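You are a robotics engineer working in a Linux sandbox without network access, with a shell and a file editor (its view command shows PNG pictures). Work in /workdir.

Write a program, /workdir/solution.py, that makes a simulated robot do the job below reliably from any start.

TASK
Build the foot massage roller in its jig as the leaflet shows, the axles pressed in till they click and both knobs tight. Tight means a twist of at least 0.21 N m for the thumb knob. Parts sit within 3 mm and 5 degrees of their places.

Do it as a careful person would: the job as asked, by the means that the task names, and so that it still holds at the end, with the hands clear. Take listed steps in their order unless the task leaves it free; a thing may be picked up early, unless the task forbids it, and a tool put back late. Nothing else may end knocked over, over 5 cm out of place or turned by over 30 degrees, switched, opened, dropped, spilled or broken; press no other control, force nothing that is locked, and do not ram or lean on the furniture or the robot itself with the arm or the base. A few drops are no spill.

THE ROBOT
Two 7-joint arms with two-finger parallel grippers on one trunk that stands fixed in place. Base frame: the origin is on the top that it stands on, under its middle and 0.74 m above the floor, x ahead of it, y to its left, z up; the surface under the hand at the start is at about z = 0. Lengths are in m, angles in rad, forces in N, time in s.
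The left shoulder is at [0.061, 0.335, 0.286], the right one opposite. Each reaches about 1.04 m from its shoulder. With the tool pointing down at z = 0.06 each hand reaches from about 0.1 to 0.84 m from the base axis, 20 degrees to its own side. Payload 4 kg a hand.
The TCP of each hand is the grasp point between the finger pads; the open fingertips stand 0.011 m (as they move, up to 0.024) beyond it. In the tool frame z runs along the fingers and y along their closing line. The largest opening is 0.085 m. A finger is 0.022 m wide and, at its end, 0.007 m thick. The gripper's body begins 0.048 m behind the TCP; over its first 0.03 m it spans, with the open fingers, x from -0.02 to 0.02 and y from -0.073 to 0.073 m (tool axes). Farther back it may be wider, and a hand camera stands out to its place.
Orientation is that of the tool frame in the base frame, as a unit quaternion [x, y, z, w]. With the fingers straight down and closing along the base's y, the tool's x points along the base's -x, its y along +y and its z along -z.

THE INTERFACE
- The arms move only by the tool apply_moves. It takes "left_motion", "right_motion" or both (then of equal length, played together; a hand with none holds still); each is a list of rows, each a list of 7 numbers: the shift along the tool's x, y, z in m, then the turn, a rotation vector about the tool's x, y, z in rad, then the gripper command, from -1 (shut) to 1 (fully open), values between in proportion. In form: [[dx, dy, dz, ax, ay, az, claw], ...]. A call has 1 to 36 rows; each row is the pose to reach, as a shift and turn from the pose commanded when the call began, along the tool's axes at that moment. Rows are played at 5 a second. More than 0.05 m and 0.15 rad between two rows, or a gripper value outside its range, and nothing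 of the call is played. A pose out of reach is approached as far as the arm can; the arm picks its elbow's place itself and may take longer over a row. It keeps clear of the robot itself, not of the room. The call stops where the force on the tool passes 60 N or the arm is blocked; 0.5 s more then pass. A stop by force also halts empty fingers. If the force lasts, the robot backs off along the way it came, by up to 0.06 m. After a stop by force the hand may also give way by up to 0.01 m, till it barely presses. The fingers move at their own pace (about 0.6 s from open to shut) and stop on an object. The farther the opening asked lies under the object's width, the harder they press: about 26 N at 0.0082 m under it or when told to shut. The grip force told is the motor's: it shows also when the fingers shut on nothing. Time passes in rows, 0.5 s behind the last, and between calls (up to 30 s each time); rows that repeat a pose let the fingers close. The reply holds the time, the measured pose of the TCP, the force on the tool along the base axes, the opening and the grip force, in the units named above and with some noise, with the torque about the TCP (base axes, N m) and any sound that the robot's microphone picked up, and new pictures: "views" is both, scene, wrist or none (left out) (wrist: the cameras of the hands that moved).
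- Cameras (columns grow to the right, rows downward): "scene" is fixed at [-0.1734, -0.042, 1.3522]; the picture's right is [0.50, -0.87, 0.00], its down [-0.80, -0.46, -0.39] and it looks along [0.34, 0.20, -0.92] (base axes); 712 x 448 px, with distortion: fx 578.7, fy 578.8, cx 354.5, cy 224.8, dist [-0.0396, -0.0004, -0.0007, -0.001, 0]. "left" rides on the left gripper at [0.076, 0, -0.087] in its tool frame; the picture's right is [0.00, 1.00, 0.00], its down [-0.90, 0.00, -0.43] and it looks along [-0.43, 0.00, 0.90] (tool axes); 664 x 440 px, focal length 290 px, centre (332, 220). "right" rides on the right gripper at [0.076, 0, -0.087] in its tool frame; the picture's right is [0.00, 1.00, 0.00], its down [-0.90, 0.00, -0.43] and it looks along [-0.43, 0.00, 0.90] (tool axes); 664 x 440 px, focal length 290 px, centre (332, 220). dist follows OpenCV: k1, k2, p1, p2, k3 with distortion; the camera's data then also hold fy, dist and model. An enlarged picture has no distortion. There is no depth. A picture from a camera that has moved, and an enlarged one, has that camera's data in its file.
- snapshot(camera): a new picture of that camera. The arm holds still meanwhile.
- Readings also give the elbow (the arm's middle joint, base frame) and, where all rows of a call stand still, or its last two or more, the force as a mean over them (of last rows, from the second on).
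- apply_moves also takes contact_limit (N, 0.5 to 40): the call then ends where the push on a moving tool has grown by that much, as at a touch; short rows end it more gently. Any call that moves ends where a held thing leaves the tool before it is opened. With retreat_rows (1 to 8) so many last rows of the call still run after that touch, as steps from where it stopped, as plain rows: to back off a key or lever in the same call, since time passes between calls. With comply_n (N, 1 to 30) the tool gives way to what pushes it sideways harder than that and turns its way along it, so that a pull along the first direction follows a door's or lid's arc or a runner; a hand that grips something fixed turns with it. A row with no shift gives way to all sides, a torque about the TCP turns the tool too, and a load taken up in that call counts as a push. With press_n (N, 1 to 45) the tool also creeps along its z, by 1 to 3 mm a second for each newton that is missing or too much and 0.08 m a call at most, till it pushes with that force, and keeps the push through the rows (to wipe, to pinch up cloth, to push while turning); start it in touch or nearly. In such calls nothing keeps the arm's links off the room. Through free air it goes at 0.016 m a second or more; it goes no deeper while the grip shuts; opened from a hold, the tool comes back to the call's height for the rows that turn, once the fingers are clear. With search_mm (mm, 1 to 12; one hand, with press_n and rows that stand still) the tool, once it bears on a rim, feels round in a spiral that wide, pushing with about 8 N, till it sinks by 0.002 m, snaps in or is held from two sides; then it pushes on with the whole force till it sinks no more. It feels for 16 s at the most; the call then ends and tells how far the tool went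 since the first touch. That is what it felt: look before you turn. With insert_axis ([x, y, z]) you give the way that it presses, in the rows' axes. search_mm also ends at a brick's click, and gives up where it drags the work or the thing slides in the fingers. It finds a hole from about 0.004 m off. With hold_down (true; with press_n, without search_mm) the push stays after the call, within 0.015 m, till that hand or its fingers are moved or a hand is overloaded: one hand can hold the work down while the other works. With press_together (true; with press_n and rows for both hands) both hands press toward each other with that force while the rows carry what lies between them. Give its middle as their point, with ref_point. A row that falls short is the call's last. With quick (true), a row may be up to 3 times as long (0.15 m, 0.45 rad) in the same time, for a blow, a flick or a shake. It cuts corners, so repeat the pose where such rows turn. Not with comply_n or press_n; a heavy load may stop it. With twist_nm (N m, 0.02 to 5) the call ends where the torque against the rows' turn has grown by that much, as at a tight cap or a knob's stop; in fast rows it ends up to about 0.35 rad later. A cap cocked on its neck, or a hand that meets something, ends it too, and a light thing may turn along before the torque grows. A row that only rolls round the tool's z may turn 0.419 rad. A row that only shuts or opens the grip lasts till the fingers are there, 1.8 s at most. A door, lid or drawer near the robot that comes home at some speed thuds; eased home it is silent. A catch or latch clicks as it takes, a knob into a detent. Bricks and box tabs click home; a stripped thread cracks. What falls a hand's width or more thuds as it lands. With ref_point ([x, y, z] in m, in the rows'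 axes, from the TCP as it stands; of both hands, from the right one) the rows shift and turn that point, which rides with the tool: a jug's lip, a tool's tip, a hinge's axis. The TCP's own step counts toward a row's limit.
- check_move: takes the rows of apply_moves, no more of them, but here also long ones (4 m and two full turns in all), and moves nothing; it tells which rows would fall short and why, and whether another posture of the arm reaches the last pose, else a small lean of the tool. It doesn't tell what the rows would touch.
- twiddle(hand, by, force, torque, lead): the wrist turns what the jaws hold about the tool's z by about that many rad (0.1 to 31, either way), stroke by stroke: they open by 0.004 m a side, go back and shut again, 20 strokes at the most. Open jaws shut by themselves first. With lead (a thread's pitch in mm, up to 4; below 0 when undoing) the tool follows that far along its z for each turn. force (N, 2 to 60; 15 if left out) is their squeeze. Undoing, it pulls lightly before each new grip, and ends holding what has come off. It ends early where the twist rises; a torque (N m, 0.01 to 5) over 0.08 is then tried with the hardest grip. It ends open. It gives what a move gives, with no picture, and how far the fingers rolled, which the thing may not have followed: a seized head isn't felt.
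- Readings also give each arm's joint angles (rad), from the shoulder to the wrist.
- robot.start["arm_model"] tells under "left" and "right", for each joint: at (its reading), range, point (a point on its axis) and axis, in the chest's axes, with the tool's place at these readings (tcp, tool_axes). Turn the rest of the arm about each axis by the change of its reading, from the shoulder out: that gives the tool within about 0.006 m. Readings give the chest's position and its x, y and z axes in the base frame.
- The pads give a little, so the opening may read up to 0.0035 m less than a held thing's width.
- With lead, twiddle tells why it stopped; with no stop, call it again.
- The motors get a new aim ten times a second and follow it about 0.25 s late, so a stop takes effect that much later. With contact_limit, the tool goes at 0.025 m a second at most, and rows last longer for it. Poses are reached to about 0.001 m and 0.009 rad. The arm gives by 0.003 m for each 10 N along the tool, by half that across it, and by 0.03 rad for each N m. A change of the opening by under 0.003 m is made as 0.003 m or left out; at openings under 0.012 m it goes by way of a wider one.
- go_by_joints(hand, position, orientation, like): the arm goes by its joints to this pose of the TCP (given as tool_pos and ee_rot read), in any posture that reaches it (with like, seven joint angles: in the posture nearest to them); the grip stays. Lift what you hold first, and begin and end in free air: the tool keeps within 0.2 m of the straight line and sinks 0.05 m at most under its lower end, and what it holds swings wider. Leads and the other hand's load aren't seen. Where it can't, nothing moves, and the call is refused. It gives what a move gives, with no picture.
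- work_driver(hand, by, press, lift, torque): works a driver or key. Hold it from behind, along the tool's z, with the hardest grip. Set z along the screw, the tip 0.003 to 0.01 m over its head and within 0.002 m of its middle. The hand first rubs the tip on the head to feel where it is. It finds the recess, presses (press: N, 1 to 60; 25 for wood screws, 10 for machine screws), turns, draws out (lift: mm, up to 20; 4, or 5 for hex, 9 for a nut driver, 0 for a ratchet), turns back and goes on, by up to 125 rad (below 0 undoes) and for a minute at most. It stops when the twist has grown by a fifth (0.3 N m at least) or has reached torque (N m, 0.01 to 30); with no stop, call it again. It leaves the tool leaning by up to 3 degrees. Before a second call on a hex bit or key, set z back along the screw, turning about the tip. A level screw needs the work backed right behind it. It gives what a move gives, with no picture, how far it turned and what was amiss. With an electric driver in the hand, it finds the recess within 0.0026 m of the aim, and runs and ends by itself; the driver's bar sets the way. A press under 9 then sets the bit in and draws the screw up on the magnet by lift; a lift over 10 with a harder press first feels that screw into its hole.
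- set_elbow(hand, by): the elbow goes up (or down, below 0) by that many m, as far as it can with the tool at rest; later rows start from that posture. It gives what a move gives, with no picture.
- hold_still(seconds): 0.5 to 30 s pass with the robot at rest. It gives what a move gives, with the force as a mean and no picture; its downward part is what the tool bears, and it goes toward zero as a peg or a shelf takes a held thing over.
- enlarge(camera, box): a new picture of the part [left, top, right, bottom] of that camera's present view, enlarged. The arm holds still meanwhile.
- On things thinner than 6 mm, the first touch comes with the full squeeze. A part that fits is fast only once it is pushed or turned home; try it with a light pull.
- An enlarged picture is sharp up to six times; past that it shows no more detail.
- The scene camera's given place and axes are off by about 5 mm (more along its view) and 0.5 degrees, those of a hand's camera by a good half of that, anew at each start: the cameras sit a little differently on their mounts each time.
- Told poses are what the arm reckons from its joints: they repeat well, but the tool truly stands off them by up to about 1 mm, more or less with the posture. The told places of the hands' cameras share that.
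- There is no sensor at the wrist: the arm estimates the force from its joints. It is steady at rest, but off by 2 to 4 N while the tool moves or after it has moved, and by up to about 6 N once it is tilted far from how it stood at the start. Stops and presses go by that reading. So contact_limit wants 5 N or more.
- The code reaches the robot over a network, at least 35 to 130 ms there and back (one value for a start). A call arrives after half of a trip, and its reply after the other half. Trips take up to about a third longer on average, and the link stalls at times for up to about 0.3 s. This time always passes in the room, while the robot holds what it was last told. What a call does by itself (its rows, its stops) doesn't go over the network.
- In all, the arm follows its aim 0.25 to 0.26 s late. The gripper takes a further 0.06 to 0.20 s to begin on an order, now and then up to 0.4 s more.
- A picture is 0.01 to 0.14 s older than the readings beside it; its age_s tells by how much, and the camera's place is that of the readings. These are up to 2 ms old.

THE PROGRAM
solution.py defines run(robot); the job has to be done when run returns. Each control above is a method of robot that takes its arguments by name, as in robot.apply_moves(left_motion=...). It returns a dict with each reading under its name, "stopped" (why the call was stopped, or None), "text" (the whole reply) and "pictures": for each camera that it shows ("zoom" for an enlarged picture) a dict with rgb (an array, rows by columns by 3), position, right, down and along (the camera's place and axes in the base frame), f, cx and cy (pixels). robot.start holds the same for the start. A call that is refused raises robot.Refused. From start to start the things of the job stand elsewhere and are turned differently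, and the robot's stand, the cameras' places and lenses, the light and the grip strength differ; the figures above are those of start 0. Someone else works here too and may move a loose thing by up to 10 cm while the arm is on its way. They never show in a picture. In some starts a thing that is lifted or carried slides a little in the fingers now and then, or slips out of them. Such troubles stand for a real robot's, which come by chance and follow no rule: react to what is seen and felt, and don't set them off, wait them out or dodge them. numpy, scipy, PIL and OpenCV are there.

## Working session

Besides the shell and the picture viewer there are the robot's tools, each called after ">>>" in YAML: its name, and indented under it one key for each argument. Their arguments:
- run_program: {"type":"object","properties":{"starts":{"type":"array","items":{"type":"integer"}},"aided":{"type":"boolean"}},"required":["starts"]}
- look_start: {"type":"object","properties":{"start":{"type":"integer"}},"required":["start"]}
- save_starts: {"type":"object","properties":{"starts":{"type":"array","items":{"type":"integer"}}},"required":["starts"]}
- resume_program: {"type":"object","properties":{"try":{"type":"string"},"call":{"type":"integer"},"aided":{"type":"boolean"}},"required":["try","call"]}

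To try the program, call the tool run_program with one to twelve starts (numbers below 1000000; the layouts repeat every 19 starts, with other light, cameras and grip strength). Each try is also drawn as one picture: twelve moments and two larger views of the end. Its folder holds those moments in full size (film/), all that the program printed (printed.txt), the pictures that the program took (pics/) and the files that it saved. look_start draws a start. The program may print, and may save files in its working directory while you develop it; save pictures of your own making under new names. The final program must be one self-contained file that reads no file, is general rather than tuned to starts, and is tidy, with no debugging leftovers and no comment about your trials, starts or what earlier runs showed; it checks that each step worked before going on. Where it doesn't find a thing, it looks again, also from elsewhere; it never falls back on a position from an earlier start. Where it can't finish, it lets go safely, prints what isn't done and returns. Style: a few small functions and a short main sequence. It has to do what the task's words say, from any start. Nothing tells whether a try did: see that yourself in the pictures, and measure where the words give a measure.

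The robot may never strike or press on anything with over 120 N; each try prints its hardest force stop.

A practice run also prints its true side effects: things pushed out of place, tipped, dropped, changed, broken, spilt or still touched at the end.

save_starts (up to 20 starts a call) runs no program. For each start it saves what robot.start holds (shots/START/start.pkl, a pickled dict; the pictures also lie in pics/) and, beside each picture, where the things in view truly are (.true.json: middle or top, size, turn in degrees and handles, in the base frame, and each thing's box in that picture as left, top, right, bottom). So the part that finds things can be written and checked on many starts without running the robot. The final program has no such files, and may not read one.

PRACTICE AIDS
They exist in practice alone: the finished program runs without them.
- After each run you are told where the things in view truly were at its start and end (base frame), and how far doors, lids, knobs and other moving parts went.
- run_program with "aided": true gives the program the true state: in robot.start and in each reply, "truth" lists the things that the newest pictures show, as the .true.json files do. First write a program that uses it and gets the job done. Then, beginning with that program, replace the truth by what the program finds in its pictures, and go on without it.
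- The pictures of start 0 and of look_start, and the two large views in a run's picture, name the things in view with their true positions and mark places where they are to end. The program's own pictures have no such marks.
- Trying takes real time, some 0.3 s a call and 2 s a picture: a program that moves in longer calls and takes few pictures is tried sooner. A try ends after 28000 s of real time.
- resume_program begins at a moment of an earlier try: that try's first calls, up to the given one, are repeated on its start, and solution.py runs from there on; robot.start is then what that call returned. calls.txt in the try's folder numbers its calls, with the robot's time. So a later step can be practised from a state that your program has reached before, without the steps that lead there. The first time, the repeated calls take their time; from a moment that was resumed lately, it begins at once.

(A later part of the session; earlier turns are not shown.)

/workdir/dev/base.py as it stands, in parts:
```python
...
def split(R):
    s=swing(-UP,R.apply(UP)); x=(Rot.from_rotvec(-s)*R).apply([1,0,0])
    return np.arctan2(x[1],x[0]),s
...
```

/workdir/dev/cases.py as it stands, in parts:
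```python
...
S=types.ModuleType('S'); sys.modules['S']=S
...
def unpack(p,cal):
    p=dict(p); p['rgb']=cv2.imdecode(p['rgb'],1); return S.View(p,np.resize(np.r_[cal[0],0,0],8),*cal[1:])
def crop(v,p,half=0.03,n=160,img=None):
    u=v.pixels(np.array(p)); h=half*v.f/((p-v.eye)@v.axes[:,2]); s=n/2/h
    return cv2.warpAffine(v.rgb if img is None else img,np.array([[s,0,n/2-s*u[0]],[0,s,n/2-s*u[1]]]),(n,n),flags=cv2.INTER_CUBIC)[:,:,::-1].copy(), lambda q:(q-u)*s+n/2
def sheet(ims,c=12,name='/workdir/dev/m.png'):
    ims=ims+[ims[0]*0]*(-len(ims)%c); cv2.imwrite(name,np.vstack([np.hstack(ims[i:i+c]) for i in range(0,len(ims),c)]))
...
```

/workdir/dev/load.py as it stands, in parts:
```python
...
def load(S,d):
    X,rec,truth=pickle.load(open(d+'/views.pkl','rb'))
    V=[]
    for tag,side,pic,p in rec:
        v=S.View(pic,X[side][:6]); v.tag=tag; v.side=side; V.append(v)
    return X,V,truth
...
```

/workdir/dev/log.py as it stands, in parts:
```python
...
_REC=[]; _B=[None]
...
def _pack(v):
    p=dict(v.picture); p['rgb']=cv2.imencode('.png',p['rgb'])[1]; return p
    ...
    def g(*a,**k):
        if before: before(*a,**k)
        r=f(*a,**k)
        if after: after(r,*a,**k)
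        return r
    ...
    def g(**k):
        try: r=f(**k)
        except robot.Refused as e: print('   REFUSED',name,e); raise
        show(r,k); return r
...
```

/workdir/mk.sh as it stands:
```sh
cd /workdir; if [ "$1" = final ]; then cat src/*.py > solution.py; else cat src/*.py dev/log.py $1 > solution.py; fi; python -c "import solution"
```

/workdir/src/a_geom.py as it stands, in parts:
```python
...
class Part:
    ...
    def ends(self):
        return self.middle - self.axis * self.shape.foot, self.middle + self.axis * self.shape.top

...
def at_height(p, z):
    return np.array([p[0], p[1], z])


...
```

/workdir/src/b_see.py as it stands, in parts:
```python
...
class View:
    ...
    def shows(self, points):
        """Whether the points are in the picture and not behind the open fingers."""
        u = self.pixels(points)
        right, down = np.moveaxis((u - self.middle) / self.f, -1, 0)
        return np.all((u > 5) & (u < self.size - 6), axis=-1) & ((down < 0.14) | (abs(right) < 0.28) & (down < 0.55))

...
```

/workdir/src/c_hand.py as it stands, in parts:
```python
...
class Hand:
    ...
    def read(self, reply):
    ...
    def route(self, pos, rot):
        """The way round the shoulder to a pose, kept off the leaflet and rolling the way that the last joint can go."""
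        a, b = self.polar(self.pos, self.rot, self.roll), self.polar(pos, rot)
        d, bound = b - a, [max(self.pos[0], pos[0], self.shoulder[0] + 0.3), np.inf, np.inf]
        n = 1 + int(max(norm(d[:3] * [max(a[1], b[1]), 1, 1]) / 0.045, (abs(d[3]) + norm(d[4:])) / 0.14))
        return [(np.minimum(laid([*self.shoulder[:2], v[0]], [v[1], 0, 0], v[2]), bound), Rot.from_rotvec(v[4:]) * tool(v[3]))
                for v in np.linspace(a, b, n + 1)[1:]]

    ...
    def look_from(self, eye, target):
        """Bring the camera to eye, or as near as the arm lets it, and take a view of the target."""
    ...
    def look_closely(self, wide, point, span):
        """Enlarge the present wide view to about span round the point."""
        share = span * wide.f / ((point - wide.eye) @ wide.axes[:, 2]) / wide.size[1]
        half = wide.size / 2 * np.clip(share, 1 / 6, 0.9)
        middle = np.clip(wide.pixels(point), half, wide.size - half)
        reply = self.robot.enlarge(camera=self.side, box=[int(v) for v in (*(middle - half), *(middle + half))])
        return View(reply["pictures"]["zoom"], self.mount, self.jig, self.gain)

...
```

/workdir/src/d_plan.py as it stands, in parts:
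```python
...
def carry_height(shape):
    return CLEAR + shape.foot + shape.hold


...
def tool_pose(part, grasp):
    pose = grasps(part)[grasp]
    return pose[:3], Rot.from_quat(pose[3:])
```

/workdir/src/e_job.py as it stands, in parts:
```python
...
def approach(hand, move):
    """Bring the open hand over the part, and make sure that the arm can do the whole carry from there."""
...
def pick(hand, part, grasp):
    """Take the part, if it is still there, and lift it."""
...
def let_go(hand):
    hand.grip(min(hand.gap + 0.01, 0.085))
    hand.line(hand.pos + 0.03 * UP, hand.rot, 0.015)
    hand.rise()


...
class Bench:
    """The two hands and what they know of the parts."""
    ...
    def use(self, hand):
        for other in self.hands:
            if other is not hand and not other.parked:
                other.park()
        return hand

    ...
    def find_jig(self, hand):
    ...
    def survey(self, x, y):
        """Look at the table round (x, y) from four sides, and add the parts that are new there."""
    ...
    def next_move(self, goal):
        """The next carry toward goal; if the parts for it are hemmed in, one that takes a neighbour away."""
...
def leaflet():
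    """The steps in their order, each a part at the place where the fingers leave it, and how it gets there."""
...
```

View /workdir/dev/m.png

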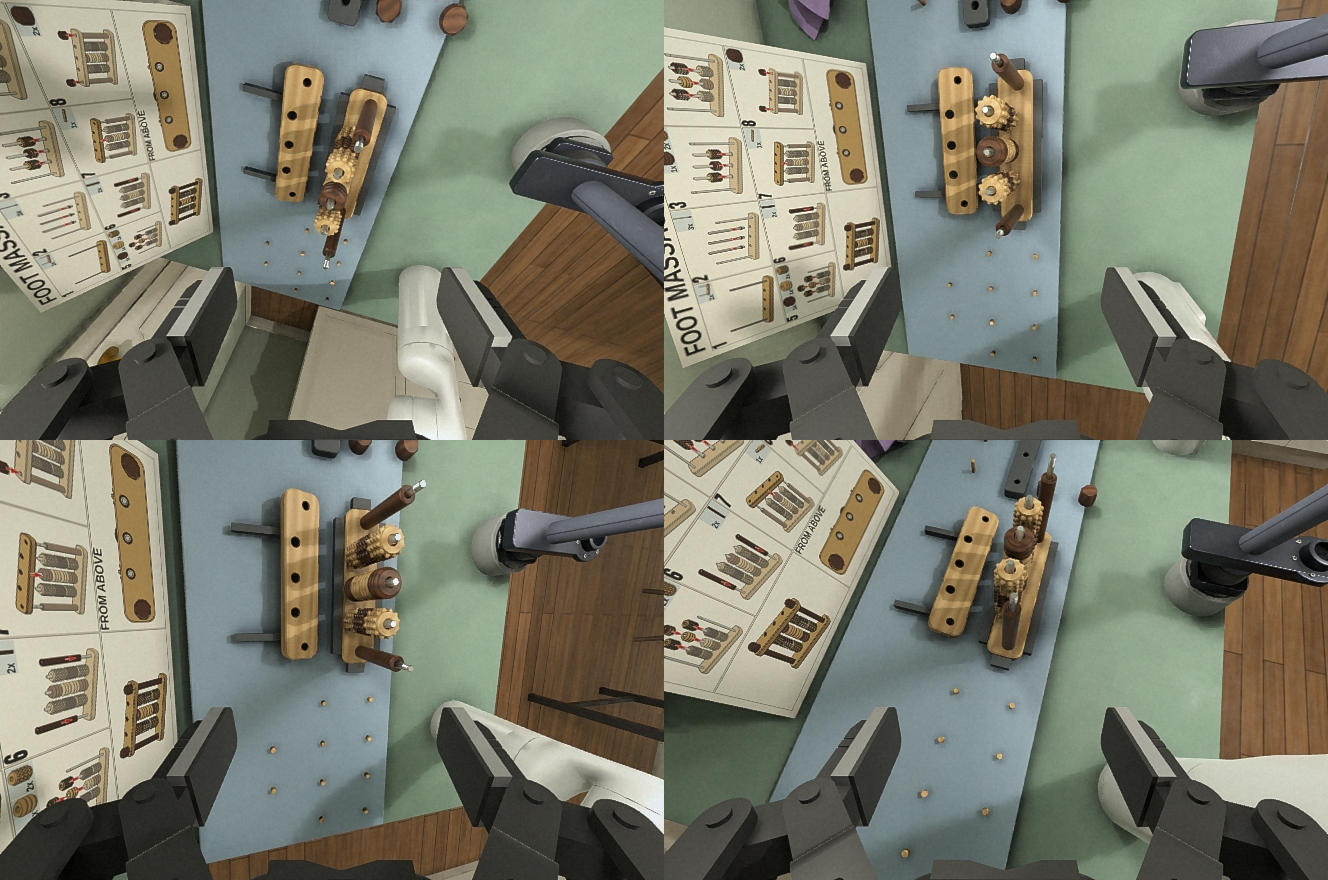

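```bash
cd /workdir; mkdir -p keep; for s in 60 71; do mkdir -p keep/016_$s; done; cp runs/016_start60/pics/{538,540,542,545}_left.* keep/016_60/; grep "^cal" runs/016_start60/printed.txt > keep/016_60/cal.txt; cp -r runs/016_start71/pics keep/016_71/; rm -rf runs/*/pics
cat > dev/x3.py <<'E'

# ======== experiment: let parts fall on their way and record the views
def _truth(h,T):
    for q in T: q['c']=Rot.from_euler('z',-h.jig[2]).apply(np.array(q['centre'])-at_height(h.jig,0))
    return T
def _run(robot):
    rng=np.random.default_rng(int(abs(robot.start['left_tool_pos'][0])*1e4)+int(robot.start['pictures']['scene']['rgb'].sum()%1000))
    snap=robot.snapshot; last=[None]
    def snapshot(**k): r=snap(**k); last[0]=r.get('truth') or []; return r
    robot.snapshot=snapshot
    B=Bench(robot)
    for h in B.hands: B.find_jig(h)
    B.survey(0.05,0.28); B.survey(0.05,-0.28)
    steps=leaflet(); order=[0,13,1,16,14,2,15,6,10]; seenT=[]
    for n in order:
        goal=steps[n][0]
        try: m=B.next_move(goal)
        except Stuck: continue
        h=B.use(m.hand)
        if m.target[0] is not goal or not approach(h,m): continue
        B.loose.remove(m.part)
        if pick(h,*m.source):
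            pos,rot=tool_pose(*m.target); R=h.route(at_height(pos,carry_height(goal.shape)),rot)
            k=int(rng.integers(-2,len(R)-1)) if n not in (6,10) else len(R)-int(rng.integers(3,6))
            R=R[:k+2] if k>=0 else [(h.pos,h.rot)]*2
            rows=h.rows(R+R[-1:]*2)
            for r in rows[h.side+'_motion'][max(k,0):]: r[6]=(goal.shape.width+0.008)/0.0425-1
            h.width=goal.shape.width+0.008; h.read(robot.apply_moves(**rows))
        at=h.pos; let_go(h)
        centre=np.array([min(at[0],0.12),at[1],0]); h=B.use(min(B.hands,key=lambda h:norm(h.shoulder-centre)+0.1*h.parked))
        eyes=centre+np.array([[-0.04,-0.22,0.44],[-0.12,0,0.48],[0.14,0.04,0.44],[-0.06,0.24,0.42]])*[1,h.sign,1]
        W=[];T=[]
        for e in eyes:
            W.append(h.look_from(e,centre))
            T+=[t for t in _truth(h,last[0]) if all(t['name']!=u['name'] or norm(t['c']-u['c'])>0.005 for u in T)]
        mid=lambda p: sum(p.ends())/2
        new=[t for t in T if goal.shape.name in t['name'] and all(norm(t['c']-c)>0.008 for c in seenT+[mid(p) for p in B.loose])]
        Z=[]
        if new:
            t=min(new,key=lambda t:norm((t['c']-at)[:2])); seenT.append(t['c'])
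            for e in eyes[::-1]:
                w=h.look_from(e,centre)
                if w.shows(t['c']): Z.append(h.look_closely(w,t['c'],0.18))
        print('DROP',goal.shape.name,(at*1000).round(),'->',new and ((t['c']*1000).round(),t['tilt'],t['turn'] if 'turn' in t else ''))
        _REC.append(dict(kind='drop',shape=goal.shape.name,pale=goal.pale,cal=(h.mount,h.jig,h.gain),wide=[_pack(v) for v in W],zoom=[_pack(v) for v in Z],centre=centre,truth=T,it=t if new else None,
                         loose=[(p.shape.name,p.middle,p.frame.as_quat(),p.pale) for p in B.loose],side=h.side))
    B.use(None)
E
sh mk.sh dev/x3.py
```

```text
(no output)
```

>>> run_program:
  starts: [80,81,84,85,88,89,91,92,93,94]
  aided: true

```text
start 80: the program ran to its end; ended at 547 s after 455 calls; force stops 0; side effects: none; picture: runs/017_start80/film.png
truly, at the start (base frame, m): side panel middle [0.417, 0.188, 0.034], turned -90.0 degrees; pale studded roller middle [0.283, 0.577, 0.032], turned -164.0 degrees; dark studded roller middle [0.387, 0.541, 0.032], turned 176.0 degrees; pale studded roller middle [0.151, 0.441, 0.018], turned 159.0 degrees; dark ribbed roller middle [0.367, 0.476, 0.027], turned 162.0 degrees; pale ribbed roller middle [0.31, 0.344, 0.027], turned -176.0 degrees; pale ribbed roller middle [0.449, 0.579, 0.027], turned -74.0 degrees; pale studded roller middle [0.448, 0.49, 0.032], turned 82.0 degrees; dark studded roller middle [0.178, 0.365, 0.018], turned 116.0 degrees; pale studded roller middle [0.352, 0.597, 0.032], turned -97.0 degrees; spacer sleeve middle [0.412, -0.032, 0.069], turned -90.0 degrees; spacer sleeve middle [0.412, -0.112, 0.069], turned -90.0 degrees; roller axle middle [0.327, -0.012, 0.085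], turned -90.0 degrees; roller axle middle [0.327, -0.077, 0.085], turned -90.0 degrees; roller axle middle [0.327, -0.142, 0.085], turned -90.0 degrees; thumb knob middle [0.258, -0.175, 0.025], turned 99.0 degrees
truly, at the end (base frame, m): side panel middle [0.417, 0.188, 0.034], turned -91.0 degrees; pale studded roller middle [0.283, 0.577, 0.032], turned -164.0 degrees; dark studded roller middle [0.331, 0.282, 0.032], turned 116.0 degrees; pale studded roller middle [0.151, 0.441, 0.018], turned 159.0 degrees; dark ribbed roller middle [0.367, 0.476, 0.027], turned 162.0 degrees; pale ribbed roller middle [0.31, 0.344, 0.027], turned -176.0 degrees; pale ribbed roller middle [0.368, 0.268, 0.031], turned -122.0 degrees; dark ribbed roller middle [0.163, 0.543, 0.013], turned 54.0 degrees; pale studded roller middle [0.448, 0.49, 0.032], turned 82.0 degrees; dark studded roller middle [0.178, 0.365, 0.018], turned 116.0 degrees; pale studded roller middle [0.352, 0.597, 0.032], turned -97.0 degrees; spacer sleeve middle [0.418, 0.0, 0.023], turned -119.0 degrees; spacer sleeve middle [0.36, -0.024, 0.069], turned -92.0 degrees; roller axle middle [0.326, 0.156, 0.021], turned 18.0 degrees; roller axle middle [0.383, -0.121, 0.029], turned -151.0 degrees; roller axle middle [0.264, 0.043, 0.021], turned 75.0 degrees

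start 81: the program ran to its end; ended at 646 s after 486 calls; force stops 0; side effects: none; picture: runs/017_start81/film.png
truly, at the start (base frame, m): side panel middle [0.417, 0.188, 0.034], turned -90.0 degrees; dark studded roller middle [0.428, 0.442, 0.032], turned 8.0 degrees; pale studded roller middle [0.163, 0.429, 0.017], turned -87.0 degrees; dark ribbed roller middle [0.336, 0.416, 0.027], turned -1.0 degrees; pale ribbed roller middle [0.322, 0.364, 0.027], turned -90.0 degrees; pale ribbed roller middle [0.44, 0.593, 0.027], turned 98.0 degrees; dark ribbed roller middle [0.272, 0.461, 0.027], turned 127.0 degrees; pale studded roller middle [0.36, 0.565, 0.032], turned 70.0 degrees; dark studded roller middle [0.155, 0.361, 0.018], turned 127.0 degrees; pale studded roller middle [0.476, 0.499, 0.032], turned -34.0 degrees; spacer sleeve middle [0.412, -0.032, 0.069], turned -90.0 degrees; spacer sleeve middle [0.412, -0.112, 0.069], turned -90.0 degrees; roller axle middle [0.327, -0.012, 0.085], turned -90.0 degrees; roller axle middle [0.327, -0.077, 0.085], turned -90.0 degrees; roller axle middle [0.327, -0.142, 0.085], turned -90.0 degrees; thumb knob middle [0.216, 0.001, 0.025], turned -141.0 degrees
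truly, at the end (base frame, m): side panel middle [0.405, 0.181, 0.033], turned -52.0 degrees; pale studded roller middle [0.161, 0.543, 0.017], turned 89.0 degrees; dark studded roller middle [0.358, 0.307, 0.031], turned 32.0 degrees; pale studded roller middle [0.163, 0.429, 0.017], turned -87.0 degrees; dark ribbed roller middle [0.336, 0.416, 0.027], turned -1.0 degrees; pale ribbed roller middle [0.322, 0.364, 0.027], turned -90.0 degrees; pale ribbed roller middle [0.378, 0.255, 0.045], turned 81.0 degrees; dark ribbed roller middle [0.272, 0.461, 0.027], turned 127.0 degrees; pale studded roller middle [0.36, 0.565, 0.032], turned 70.0 degrees; dark studded roller middle [0.155, 0.361, 0.018], turned 127.0 degrees; pale studded roller middle [0.476, 0.499, 0.032], turned -34.0 degrees; spacer sleeve middle [0.339, 0.159, 0.036], turned 91.0 degrees; spacer sleeve middle [0.412, -0.113, 0.069], turned -90.0 degrees; roller axle middle [0.344, 0.129, 0.021], turned -3.0 degrees; roller axle middle [0.321, 0.082, 0.021], turned -180.0 degrees; roller axle middle [0.27, 0.12, 0.035], turned 36.0 degrees

start 84: the program ran to its end; ended at 566 s after 454 calls; force stops 0; side effects: none; picture: runs/017_start84/film.png
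truly, at the start (base frame, m): side panel middle [0.417, 0.288, 0.034], turned -90.0 degrees; dark studded roller middle [0.345, 0.524, 0.032], turned -47.0 degrees; pale studded roller middle [0.271, 0.67, 0.032], turned 74.0 degrees; dark ribbed roller middle [0.478, 0.605, 0.027], turned 145.0 degrees; pale ribbed roller middle [0.322, 0.464, 0.027], turned -90.0 degrees; pale ribbed roller middle [0.473, 0.535, 0.027], turned 1.0 degrees; dark ribbed roller middle [0.208, 0.539, 0.027], turned -23.0 degrees; pale studded roller middle [0.415, 0.642, 0.032], turned -71.0 degrees; dark studded roller middle [0.143, 0.46, 0.018], turned 38.0 degrees; pale studded roller middle [0.405, 0.561, 0.032], turned -167.0 degrees; spacer sleeve middle [0.412, 0.068, 0.069], turned -90.0 degrees; spacer sleeve middle [0.412, -0.012, 0.069], turned -90.0 degrees; roller axle middle [0.327, 0.088, 0.085], turned -90.0 degrees; roller axle middle [0.327, 0.023, 0.085], turned -90.0 degrees; roller axle middle [0.327, -0.042, 0.085], turned -90.0 degrees; thumb knob middle [0.215, 0.063, 0.025], turned -76.0 degrees
truly, at the end (base frame, m): side panel middle [0.329, 0.3, 0.044], turned -79.0 degrees; pale studded roller middle [0.159, 0.683, 0.018], turned -160.0 degrees; dark studded roller middle [0.392, 0.437, 0.032], turned -52.0 degrees; pale studded roller middle [0.271, 0.67, 0.032], turned 74.0 degrees; dark ribbed roller middle [0.478, 0.605, 0.027], turned 145.0 degrees; pale ribbed roller middle [0.368, 0.391, 0.031], turned -79.0 degrees; pale ribbed roller middle [0.473, 0.535, 0.027], turned 1.0 degrees; dark ribbed roller middle [0.208, 0.539, 0.027], turned -23.0 degrees; pale studded roller middle [0.415, 0.642, 0.032], turned -71.0 degrees; dark studded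 roller middle [0.143, 0.46, 0.018], turned 38.0 degrees; pale studded roller middle [0.405, 0.561, 0.032], turned -167.0 degrees; spacer sleeve middle [0.327, 0.244, 0.034], turned -103.0 degrees; spacer sleeve middle [0.337, 0.17, 0.023], turned 150.0 degrees; roller axle middle [0.373, 0.296, 0.02], turned 17.0 degrees; roller axle middle [0.361, 0.275, 0.027], turned -123.0 degrees; roller axle middle [0.295, 0.158, 0.037], turned -122.0 degrees

start 85: the program ran to its end; ended at 584 s after 467 calls; force stops 0; side effects: none; picture: runs/017_start85/film.png
truly, at the start (base frame, m): side panel middle [0.417, 0.188, 0.034], turned -90.0 degrees; pale studded roller middle [0.161, 0.516, 0.018], turned -36.0 degrees; dark studded roller middle [0.383, 0.552, 0.032], turned 104.0 degrees; pale studded roller middle [0.298, 0.498, 0.032], turned -89.0 degrees; dark ribbed roller middle [0.491, 0.454, 0.027], turned -59.0 degrees; pale ribbed roller middle [0.15, 0.348, 0.013], turned -153.0 degrees; pale ribbed roller middle [0.366, 0.475, 0.027], turned -64.0 degrees; dark ribbed roller middle [0.162, 0.453, 0.013], turned -121.0 degrees; pale studded roller middle [0.322, 0.568, 0.032], turned -90.0 degrees; dark studded roller middle [0.242, 0.364, 0.032], turned -90.0 degrees; pale studded roller middle [0.349, 0.418, 0.032], turned 176.0 degrees; spacer sleeve middle [0.412, -0.032, 0.069], turned -90.0 degrees; spacer sleeve middle [0.412, -0.112, 0.069], turned -90.0 degrees; roller axle middle [0.327, -0.012, 0.085], turned -90.0 degrees; roller axle middle [0.327, -0.077, 0.085], turned -90.0 degrees; roller axle middle [0.327, -0.142, 0.085], turned -90.0 degrees
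truly, at the end (base frame, m): side panel middle [0.415, 0.186, 0.034], turned -90.0 degrees; pale studded roller middle [0.161, 0.516, 0.018], turned -36.0 degrees; dark studded roller middle [0.351, 0.31, 0.032], turned 56.0 degrees; pale studded roller middle [0.298, 0.498, 0.032], turned -89.0 degrees; dark ribbed roller middle [0.491, 0.454, 0.027], turned -59.0 degrees; pale ribbed roller middle [0.15, 0.348, 0.013], turned -153.0 degrees; pale ribbed roller middle [0.357, 0.246, 0.034], turned 120.0 degrees; dark ribbed roller middle [0.162, 0.453, 0.013], turned -121.0 degrees; pale studded roller middle [0.322, 0.568, 0.032], turned -90.0 degrees; dark studded roller middle [0.242, 0.364, 0.032], turned -90.0 degrees; pale studded roller middle [0.349, 0.418, 0.032], turned 176.0 degrees; spacer sleeve middle [0.357, 0.057, 0.023], turned -163.0 degrees; spacer sleeve middle [0.256, -0.006, 0.023], turned -19.0 degrees; roller axle middle [0.416, 0.067, 0.02], turned -119.0 degrees; roller axle middle [0.342, 0.151, 0.021], turned -10.0 degrees; roller axle middle [0.342, 0.185, 0.02], turned -19.0 degrees

start 88: the program ran to its end; ended at 584 s after 451 calls; force stops 0; side effects: none; picture: runs/017_start88/film.png
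truly, at the start (base frame, m): side panel middle [0.417, 0.088, 0.034], turned -90.0 degrees; pale studded roller middle [0.276, 0.488, 0.032], turned 34.0 degrees; dark studded roller middle [0.333, 0.241, 0.032], turned 23.0 degrees; pale studded roller middle [0.175, 0.349, 0.018], turned -59.0 degrees; dark ribbed roller middle [0.482, 0.439, 0.027], turned 127.0 degrees; pale ribbed roller middle [0.152, 0.279, 0.013], turned 9.0 degrees; pale ribbed roller middle [0.399, 0.427, 0.027], turned 170.0 degrees; dark ribbed roller middle [0.181, 0.483, 0.013], turned -15.0 degrees; pale studded roller middle [0.47, 0.325, 0.032], turned 44.0 degrees; dark studded roller middle [0.263, 0.244, 0.032], turned 64.0 degrees; pale studded roller middle [0.335, 0.381, 0.032], turned 11.0 degrees; spacer sleeve middle [0.412, -0.132, 0.069], turned -90.0 degrees; spacer sleeve middle [0.412, -0.212, 0.069], turned -90.0 degrees; roller axle middle [0.327, -0.112, 0.085], turned -90.0 degrees; roller axle middle [0.327, -0.177, 0.085], turned -90.0 degrees; roller axle middle [0.327, -0.242, 0.085], turned -90.0 degrees
truly, at the end (base frame, m): side panel middle [0.417, 0.088, 0.034], turned -90.0 degrees; pale studded roller middle [0.276, 0.488, 0.032], turned 34.0 degrees; dark studded roller middle [0.322, 0.216, 0.032], turned 47.0 degrees; pale studded roller middle [0.175, 0.349, 0.018], turned -59.0 degrees; dark ribbed roller middle [0.482, 0.439, 0.027], turned 127.0 degrees; pale ribbed roller middle [0.152, 0.279, 0.013], turned 9.0 degrees; pale ribbed roller middle [0.364, 0.147, 0.031], turned 113.0 degrees; dark ribbed roller middle [0.181, 0.483, 0.013], turned -15.0 degrees; pale studded roller middle [0.47, 0.325, 0.032], turned 44.0 degrees; dark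 studded roller middle [0.263, 0.244, 0.032], turned 64.0 degrees; pale studded roller middle [0.335, 0.381, 0.032], turned 11.0 degrees; spacer sleeve middle [0.288, 0.096, 0.039], turned -76.0 degrees; spacer sleeve middle [0.384, -0.032, 0.045], turned -45.0 degrees; roller axle middle [0.355, 0.104, 0.02], turned -154.0 degrees; roller axle middle [0.204, 0.112, 0.023], turned -111.0 degrees; roller axle middle [0.332, -0.229, 0.096], turned -87.0 degrees

start 89: the program ran to its end; ended at 588 s after 463 calls; force stops 0; side effects: none; picture: runs/017_start89/film.png
truly, at the start (base frame, m): side panel middle [0.417, 0.188, 0.034], turned -90.0 degrees; pale studded roller middle [0.175, 0.587, 0.018], turned 110.0 degrees; dark studded roller middle [0.346, 0.519, 0.032], turned 125.0 degrees; pale studded roller middle [0.147, 0.435, 0.018], turned -167.0 degrees; dark ribbed roller middle [0.415, 0.554, 0.027], turned 97.0 degrees; pale ribbed roller middle [0.322, 0.364, 0.027], turned -90.0 degrees; pale ribbed roller middle [0.381, 0.423, 0.027], turned -16.0 degrees; dark ribbed roller middle [0.15, 0.518, 0.013], turned -179.0 degrees; pale studded roller middle [0.478, 0.45, 0.032], turned -66.0 degrees; dark studded roller middle [0.208, 0.368, 0.032], turned -171.0 degrees; pale studded roller middle [0.322, 0.432, 0.032], turned -90.0 degrees; spacer sleeve middle [0.412, -0.032, 0.069], turned -90.0 degrees; spacer sleeve middle [0.412, -0.112, 0.069], turned -90.0 degrees; roller axle middle [0.327, -0.012, 0.085], turned -90.0 degrees; roller axle middle [0.327, -0.077, 0.085], turned -90.0 degrees; roller axle middle [0.327, -0.142, 0.085], turned -90.0 degrees
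truly, at the end (base frame, m): side panel middle [0.414, 0.188, 0.034], turned -90.0 degrees; pale studded roller middle [0.175, 0.587, 0.018], turned 110.0 degrees; dark studded roller middle [0.338, 0.313, 0.032], turned 98.0 degrees; pale studded roller middle [0.147, 0.435, 0.018], turned -167.0 degrees; dark ribbed roller middle [0.415, 0.554, 0.027], turned 97.0 degrees; pale ribbed roller middle [0.322, 0.364, 0.027], turned -90.0 degrees; pale ribbed roller middle [0.354, 0.282, 0.032], turned -65.0 degrees; dark ribbed roller middle [0.15, 0.518, 0.013], turned -179.0 degrees; pale studded roller middle [0.478, 0.45, 0.032], turned -66.0 degrees; dark studded roller middle [0.208, 0.368, 0.032], turned -171.0 degrees; pale studded roller middle [0.322, 0.432, 0.032], turned -90.0 degrees; spacer sleeve middle [0.342, 0.212, 0.023], turned 23.0 degrees; spacer sleeve middle [0.413, -0.112, 0.069], turned -90.0 degrees; roller axle middle [0.327, -0.012, 0.085], turned -90.0 degrees; roller axle middle [0.336, 0.159, 0.021], turned -158.0 degrees; roller axle middle [0.408, -0.021, 0.021], turned 153.0 degrees

start 91: the program ran to its end; ended at 655 s after 473 calls; force stops 0; side effects: none; picture: runs/017_start91/film.png
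truly, at the start (base frame, m): side panel middle [0.367, 0.138, 0.034], turned -90.0 degrees; dark studded roller middle [0.272, 0.45, 0.032], turned -90.0 degrees; pale studded roller middle [0.195, 0.486, 0.032], turned -123.0 degrees; dark ribbed roller middle [0.349, 0.424, 0.027], turned -27.0 degrees; pale ribbed roller middle [0.272, 0.314, 0.027], turned -90.0 degrees; pale ribbed roller middle [0.41, 0.489, 0.027], turned -92.0 degrees; pale studded roller middle [0.429, 0.429, 0.032], turned -8.0 degrees; dark studded roller middle [0.205, 0.291, 0.032], turned -122.0 degrees; pale studded roller middle [0.272, 0.382, 0.032], turned -90.0 degrees; spacer sleeve middle [0.362, -0.082, 0.069], turned -90.0 degrees; spacer sleeve middle [0.362, -0.162, 0.069], turned -90.0 degrees; roller axle middle [0.277, -0.062, 0.085], turned -90.0 degrees; roller axle middle [0.277, -0.127, 0.085], turned -90.0 degrees; roller axle middle [0.277, -0.192, 0.085], turned -90.0 degrees; thumb knob middle [0.12, -0.171, 0.011], turned -179.0 degrees; thumb knob middle [0.183, -0.107, 0.025], turned -60.0 degrees
truly, at the end (base frame, m): side panel middle [0.333, 0.133, 0.04], turned -91.0 degrees; pale studded roller middle [0.127, 0.529, 0.018], turned 118.0 degrees; dark studded roller middle [0.282, 0.222, 0.031], turned -89.0 degrees; pale studded roller middle [0.195, 0.486, 0.032], turned -123.0 degrees; dark ribbed roller middle [0.349, 0.424, 0.027], turned -27.0 degrees; pale ribbed roller middle [0.272, 0.314, 0.027], turned -90.0 degrees; pale ribbed roller middle [0.272, 0.159, 0.043], turned -160.0 degrees; dark ribbed roller middle [0.257, 0.547, 0.027], turned 140.0 degrees; pale studded roller middle [0.429, 0.429, 0.032], turned -8.0 degrees; dark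 studded roller middle [0.205, 0.291, 0.032], turned -122.0 degrees; pale studded roller middle [0.272, 0.382, 0.032], turned -90.0 degrees; spacer sleeve middle [0.305, 0.183, 0.023], turned -28.0 degrees; spacer sleeve middle [0.349, 0.015, 0.023], turned 41.0 degrees; roller axle middle [0.269, 0.064, 0.02], turned -1.0 degrees; roller axle middle [0.271, -0.021, 0.031], turned -154.0 degrees; roller axle middle [0.292, 0.04, 0.029], turned 120.0 degrees

start 92: the program ran to its end; ended at 612 s after 473 calls; force stops 0; side effects: none; picture: runs/017_start92/film.png
truly, at the start (base frame, m): side panel middle [0.417, -0.012, 0.034], turned -90.0 degrees; dark studded roller middle [0.481, 0.231, 0.032], turned 88.0 degrees; pale studded roller middle [0.298, 0.243, 0.032], turned -175.0 degrees; dark ribbed roller middle [0.489, 0.29, 0.027], turned 0.0 degrees; pale ribbed roller middle [0.322, 0.164, 0.027], turned -90.0 degrees; pale ribbed roller middle [0.372, 0.239, 0.027], turned 99.0 degrees; dark ribbed roller middle [0.226, 0.216, 0.027], turned 105.0 degrees; pale studded roller middle [0.331, 0.323, 0.032], turned 44.0 degrees; dark studded roller middle [0.242, 0.164, 0.032], turned -90.0 degrees; pale studded roller middle [0.473, 0.368, 0.032], turned -100.0 degrees; spacer sleeve middle [0.412, -0.232, 0.069], turned -90.0 degrees; spacer sleeve middle [0.412, -0.312, 0.069], turned -90.0 degrees; roller axle middle [0.327, -0.212, 0.085], turned -90.0 degrees; roller axle middle [0.327, -0.277, 0.085], turned -90.0 degrees; roller axle middle [0.327, -0.342, 0.085], turned -90.0 degrees; thumb knob middle [0.15, -0.201, 0.011], turned 4.0 degrees
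truly, at the end (base frame, m): side panel middle [0.349, -0.011, 0.038], turned -93.0 degrees; pale studded roller middle [0.148, 0.28, 0.018], turned -126.0 degrees; dark studded roller middle [0.481, 0.231, 0.032], turned 88.0 degrees; pale studded roller middle [0.298, 0.243, 0.032], turned -175.0 degrees; pale ribbed roller middle [0.306, 0.047, 0.042], turned -69.0 degrees; pale ribbed roller middle [0.372, 0.239, 0.027], turned 99.0 degrees; dark ribbed roller middle [0.225, 0.219, 0.027], turned 100.0 degrees; pale studded roller middle [0.331, 0.323, 0.032], turned 44.0 degrees; dark studded roller middle [0.178, 0.173, 0.017], turned 22.0 degrees; spacer sleeve middle [0.356, 0.126, 0.023], turned 136.0 degrees; spacer sleeve middle [0.343, -0.158, 0.023], turned -143.0 degrees; roller axle middle [0.38, 0.081, 0.021], turned -17.0 degrees; roller axle middle [0.352, -0.002, 0.02], turned 173.0 degrees; roller axle middle [0.384, -0.182, 0.034], turned 2.0 degrees; thumb knob middle [0.089, -0.103, 0.011], turned -157.0 degrees; thumb knob middle [0.232, -0.373, 0.025], turned 113.0 degrees

start 93: the program ran to its end; ended at 564 s after 451 calls; force stops 0; side effects: none; picture: runs/017_start93/film.png
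truly, at the start (base frame, m): side panel middle [0.417, 0.188, 0.034], turned -90.0 degrees; pale studded roller middle [0.283, 0.575, 0.032], turned 151.0 degrees; dark studded roller middle [0.499, 0.476, 0.032], turned 76.0 degrees; pale studded roller middle [0.169, 0.407, 0.018], turned -67.0 degrees; dark ribbed roller middle [0.402, 0.432, 0.027], turned -90.0 degrees; pale ribbed roller middle [0.147, 0.346, 0.013], turned -53.0 degrees; pale ribbed roller middle [0.442, 0.519, 0.027], turned -90.0 degrees; pale studded roller middle [0.346, 0.5, 0.032], turned -155.0 degrees; dark studded roller middle [0.242, 0.364, 0.032], turned -90.0 degrees; pale studded roller middle [0.322, 0.432, 0.032], turned -90.0 degrees; spacer sleeve middle [0.412, -0.032, 0.069], turned -90.0 degrees; spacer sleeve middle [0.412, -0.112, 0.069], turned -90.0 degrees; roller axle middle [0.327, -0.012, 0.085], turned -90.0 degrees; roller axle middle [0.327, -0.077, 0.085], turned -90.0 degrees; roller axle middle [0.327, -0.142, 0.085], turned -90.0 degrees; thumb knob middle [0.162, -0.034, 0.011], turned -29.0 degrees
truly, at the end (base frame, m): side panel middle [0.418, 0.188, 0.034], turned -90.0 degrees; pale studded roller middle [0.283, 0.575, 0.032], turned 151.0 degrees; dark studded roller middle [0.297, 0.352, 0.031], turned 14.0 degrees; pale studded roller middle [0.169, 0.407, 0.018], turned -67.0 degrees; dark ribbed roller middle [0.402, 0.432, 0.027], turned -90.0 degrees; pale ribbed roller middle [0.147, 0.346, 0.013], turned -53.0 degrees; pale ribbed roller middle [0.442, 0.52, 0.027], turned -80.0 degrees; dark ribbed roller middle [0.151, 0.509, 0.013], turned -4.0 degrees; pale studded roller middle [0.346, 0.5, 0.032], turned -155.0 degrees;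 dark studded roller middle [0.242, 0.364, 0.032], turned -90.0 degrees; pale studded roller middle [0.322, 0.432, 0.032], turned -90.0 degrees; spacer sleeve middle [0.343, 0.209, 0.069], turned -70.0 degrees; spacer sleeve middle [0.332, 0.084, 0.033], turned -164.0 degrees; roller axle middle [0.382, 0.165, 0.043], turned -73.0 degrees; roller axle middle [0.325, 0.147, 0.029], turned 51.0 degrees; roller axle middle [0.089, -0.018, 0.007], turned 158.0 degrees

start 94: the program ran to its end; ended at 596 s after 445 calls; force stops 0; side effects: none; picture: runs/017_start94/film.png
truly, at the start (base frame, m): side panel middle [0.417, -0.012, 0.034], turned -90.0 degrees; pale studded roller middle [0.183, 0.374, 0.018], turned 175.0 degrees; dark studded roller middle [0.434, 0.381, 0.032], turned -163.0 degrees; pale studded roller middle [0.211, 0.282, 0.032], turned 107.0 degrees; dark ribbed roller middle [0.444, 0.213, 0.027], turned 120.0 degrees; pale ribbed roller middle [0.322, 0.164, 0.027], turned -90.0 degrees; pale ribbed roller middle [0.49, 0.322, 0.027], turned 110.0 degrees; dark ribbed roller middle [0.147, 0.243, 0.013], turned -81.0 degrees; pale studded roller middle [0.37, 0.399, 0.032], turned 57.0 degrees; dark studded roller middle [0.15, 0.15, 0.018], turned 149.0 degrees; pale studded roller middle [0.322, 0.269, 0.032], turned 176.0 degrees; spacer sleeve middle [0.412, -0.232, 0.069], turned -90.0 degrees; spacer sleeve middle [0.412, -0.312, 0.069], turned -90.0 degrees; roller axle middle [0.327, -0.212, 0.085], turned -90.0 degrees; roller axle middle [0.327, -0.277, 0.085], turned -90.0 degrees; roller axle middle [0.327, -0.342, 0.085], turned -90.0 degrees
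truly, at the end (base frame, m): side panel middle [0.325, -0.004, 0.038], turned -86.0 degrees; pale studded roller middle [0.183, 0.374, 0.018], turned 175.0 degrees; dark studded roller middle [0.434, 0.381, 0.032], turned -163.0 degrees; pale studded roller middle [0.211, 0.282, 0.032], turned 107.0 degrees; dark ribbed roller middle [0.444, 0.213, 0.027], turned 120.0 degrees; pale ribbed roller middle [0.322, 0.165, 0.027], turned -90.0 degrees; pale ribbed roller middle [0.415, 0.027, 0.027], turned 120.0 degrees; dark ribbed roller middle [0.147, 0.243, 0.013], turned -81.0 degrees; pale studded roller middle [0.37, 0.399, 0.032], turned 57.0 degrees; dark studded roller middle [0.135, 0.102, 0.017], turned 38.0 degrees; pale studded roller middle [0.322, 0.269, 0.032], turned 176.0 degrees; spacer sleeve middle [0.361, 0.105, 0.023], turned 175.0 degrees; spacer sleeve middle [0.218, -0.197, 0.023], turned 10.0 degrees; roller axle middle [0.357, -0.016, 0.021], turned -171.0 degrees; roller axle middle [0.398, -0.172, 0.021], turned 4.0 degrees; roller axle middle [0.328, -0.056, 0.028], turned 27.0 degrees
```

```bash
cd /workdir/dev; rm -rf ../runs/*/pics; cat >> cases.py <<'E'
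SH={s.name:s for s in (S.STUDDED,S.RIBBED,S.KNOB,S.SLEEVE,S.AXLE,S.PANEL)}
def drops(pat='runs/017_*'):
    for d in sorted(glob.glob('/workdir/'+pat)):
        for k,r in enumerate([r for r in pickle.load(open(d+'/rec.pkl','rb')) if r['kind']=='drop']):
            yield f"{d.split('start')[-1]}.{k}",r
E
cat > t17.py <<'E'
from cases import *
ims=[]
for n,r in drops():
    if r['shape']==sys.argv[1] and r['it']:
        for k in (0,2):
            v=unpack(r['zoom'][k%len(r['zoom'])],r['cal']); im,_=crop(v,r['it']['c'],0.08 if r['shape']!='panel' else 0.13,190); cv2.putText(im,n,(2,12),0,0.45,(0,0,255),1); ims.append(im)
sheet(ims,8)
E
python t17.py axle; python -c "
from cases import *
print(next(drops())[1]['it'])"
```

```text
{'name': 'roller axle', 'centre': [0.326, 0.156, 0.021], 'size': [0.016, 0.016, 0.132], 'yaw': 18.0, 'tilt': 91, 'foot_top_z': [0.01, 0.031], 'c': array([ 0.05455788, -0.03109056,  0.021     ])}
```

View /workdir/dev/m.png

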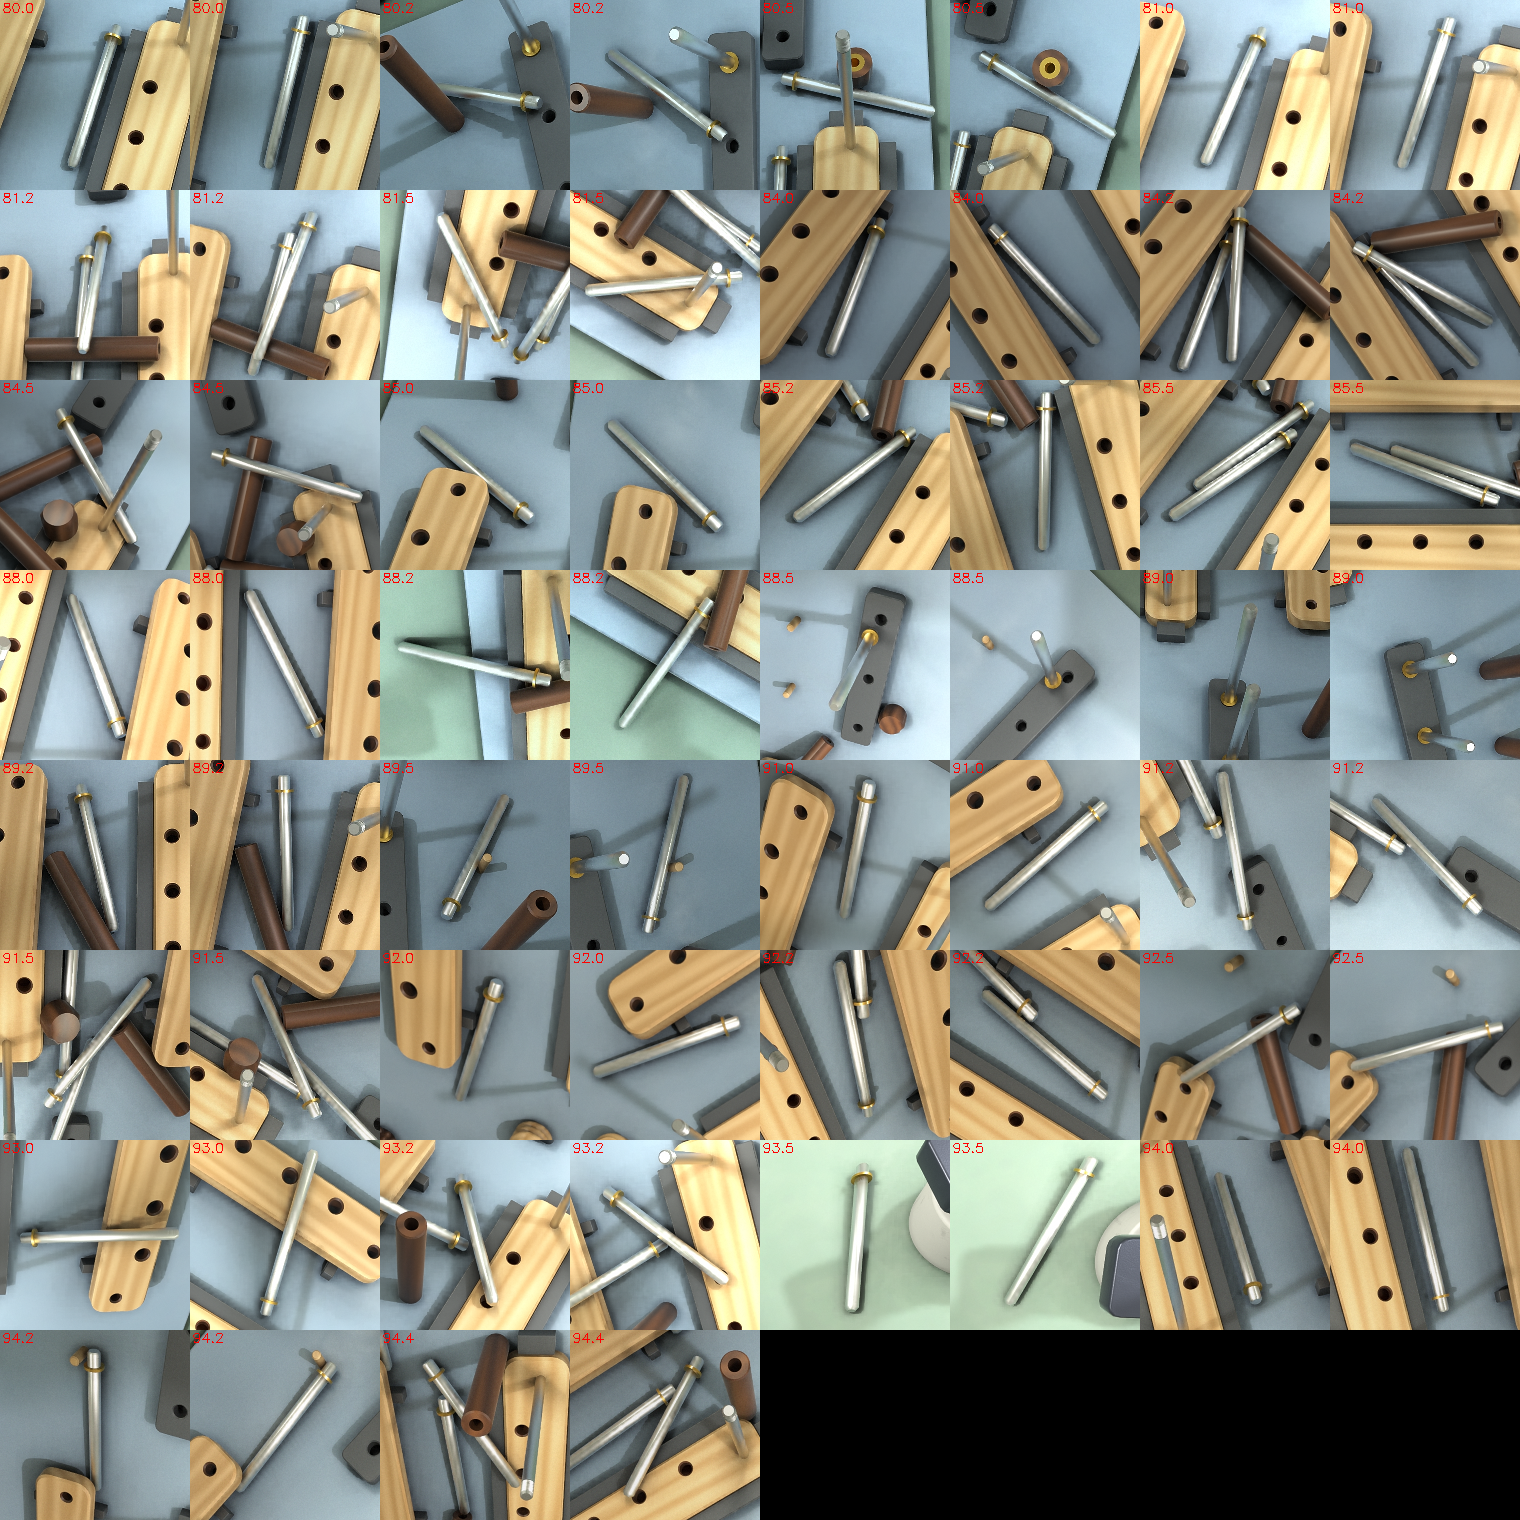

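```bash
cd /workdir/dev; cat > t18.py <<'E'
from cases import *
ims=[]
for n,r in drops():
    if r['shape']=='axle' and r['it'] and n in '80.0 80.2 80.5 81.0 84.0 85.0 88.0 88.2 89.5 91.0 93.0 93.5 94.0 94.2'.split():
        v=unpack(r['zoom'][0],r['cal']); c=r['it']['c']; g=lambda a: np.repeat(np.clip(a,0,255).astype(np.uint8)[...,None],3,2)
        im,_=crop(v,c,0.08,190); cv2.putText(im,n,(2,12),0,0.45,(0,0,255),1); ims.append(im)
        ims.append(crop(v,c,0.08,190,g((v.red+0.15)*1000))[0])
        ims.append(crop(v,c,0.08,190,g((v.wood_or_grey>0)*120+(v.wood>0)*120))[0])
        v=unpack(r['wide'][3],r['cal']); ims.append(crop(v,c,0.08,190,g((v.wood_or_grey>0)*120+(v.wood>0)*120))[0])
sheet(ims,8)
E
python t18.py
```

```text
(no output)
```

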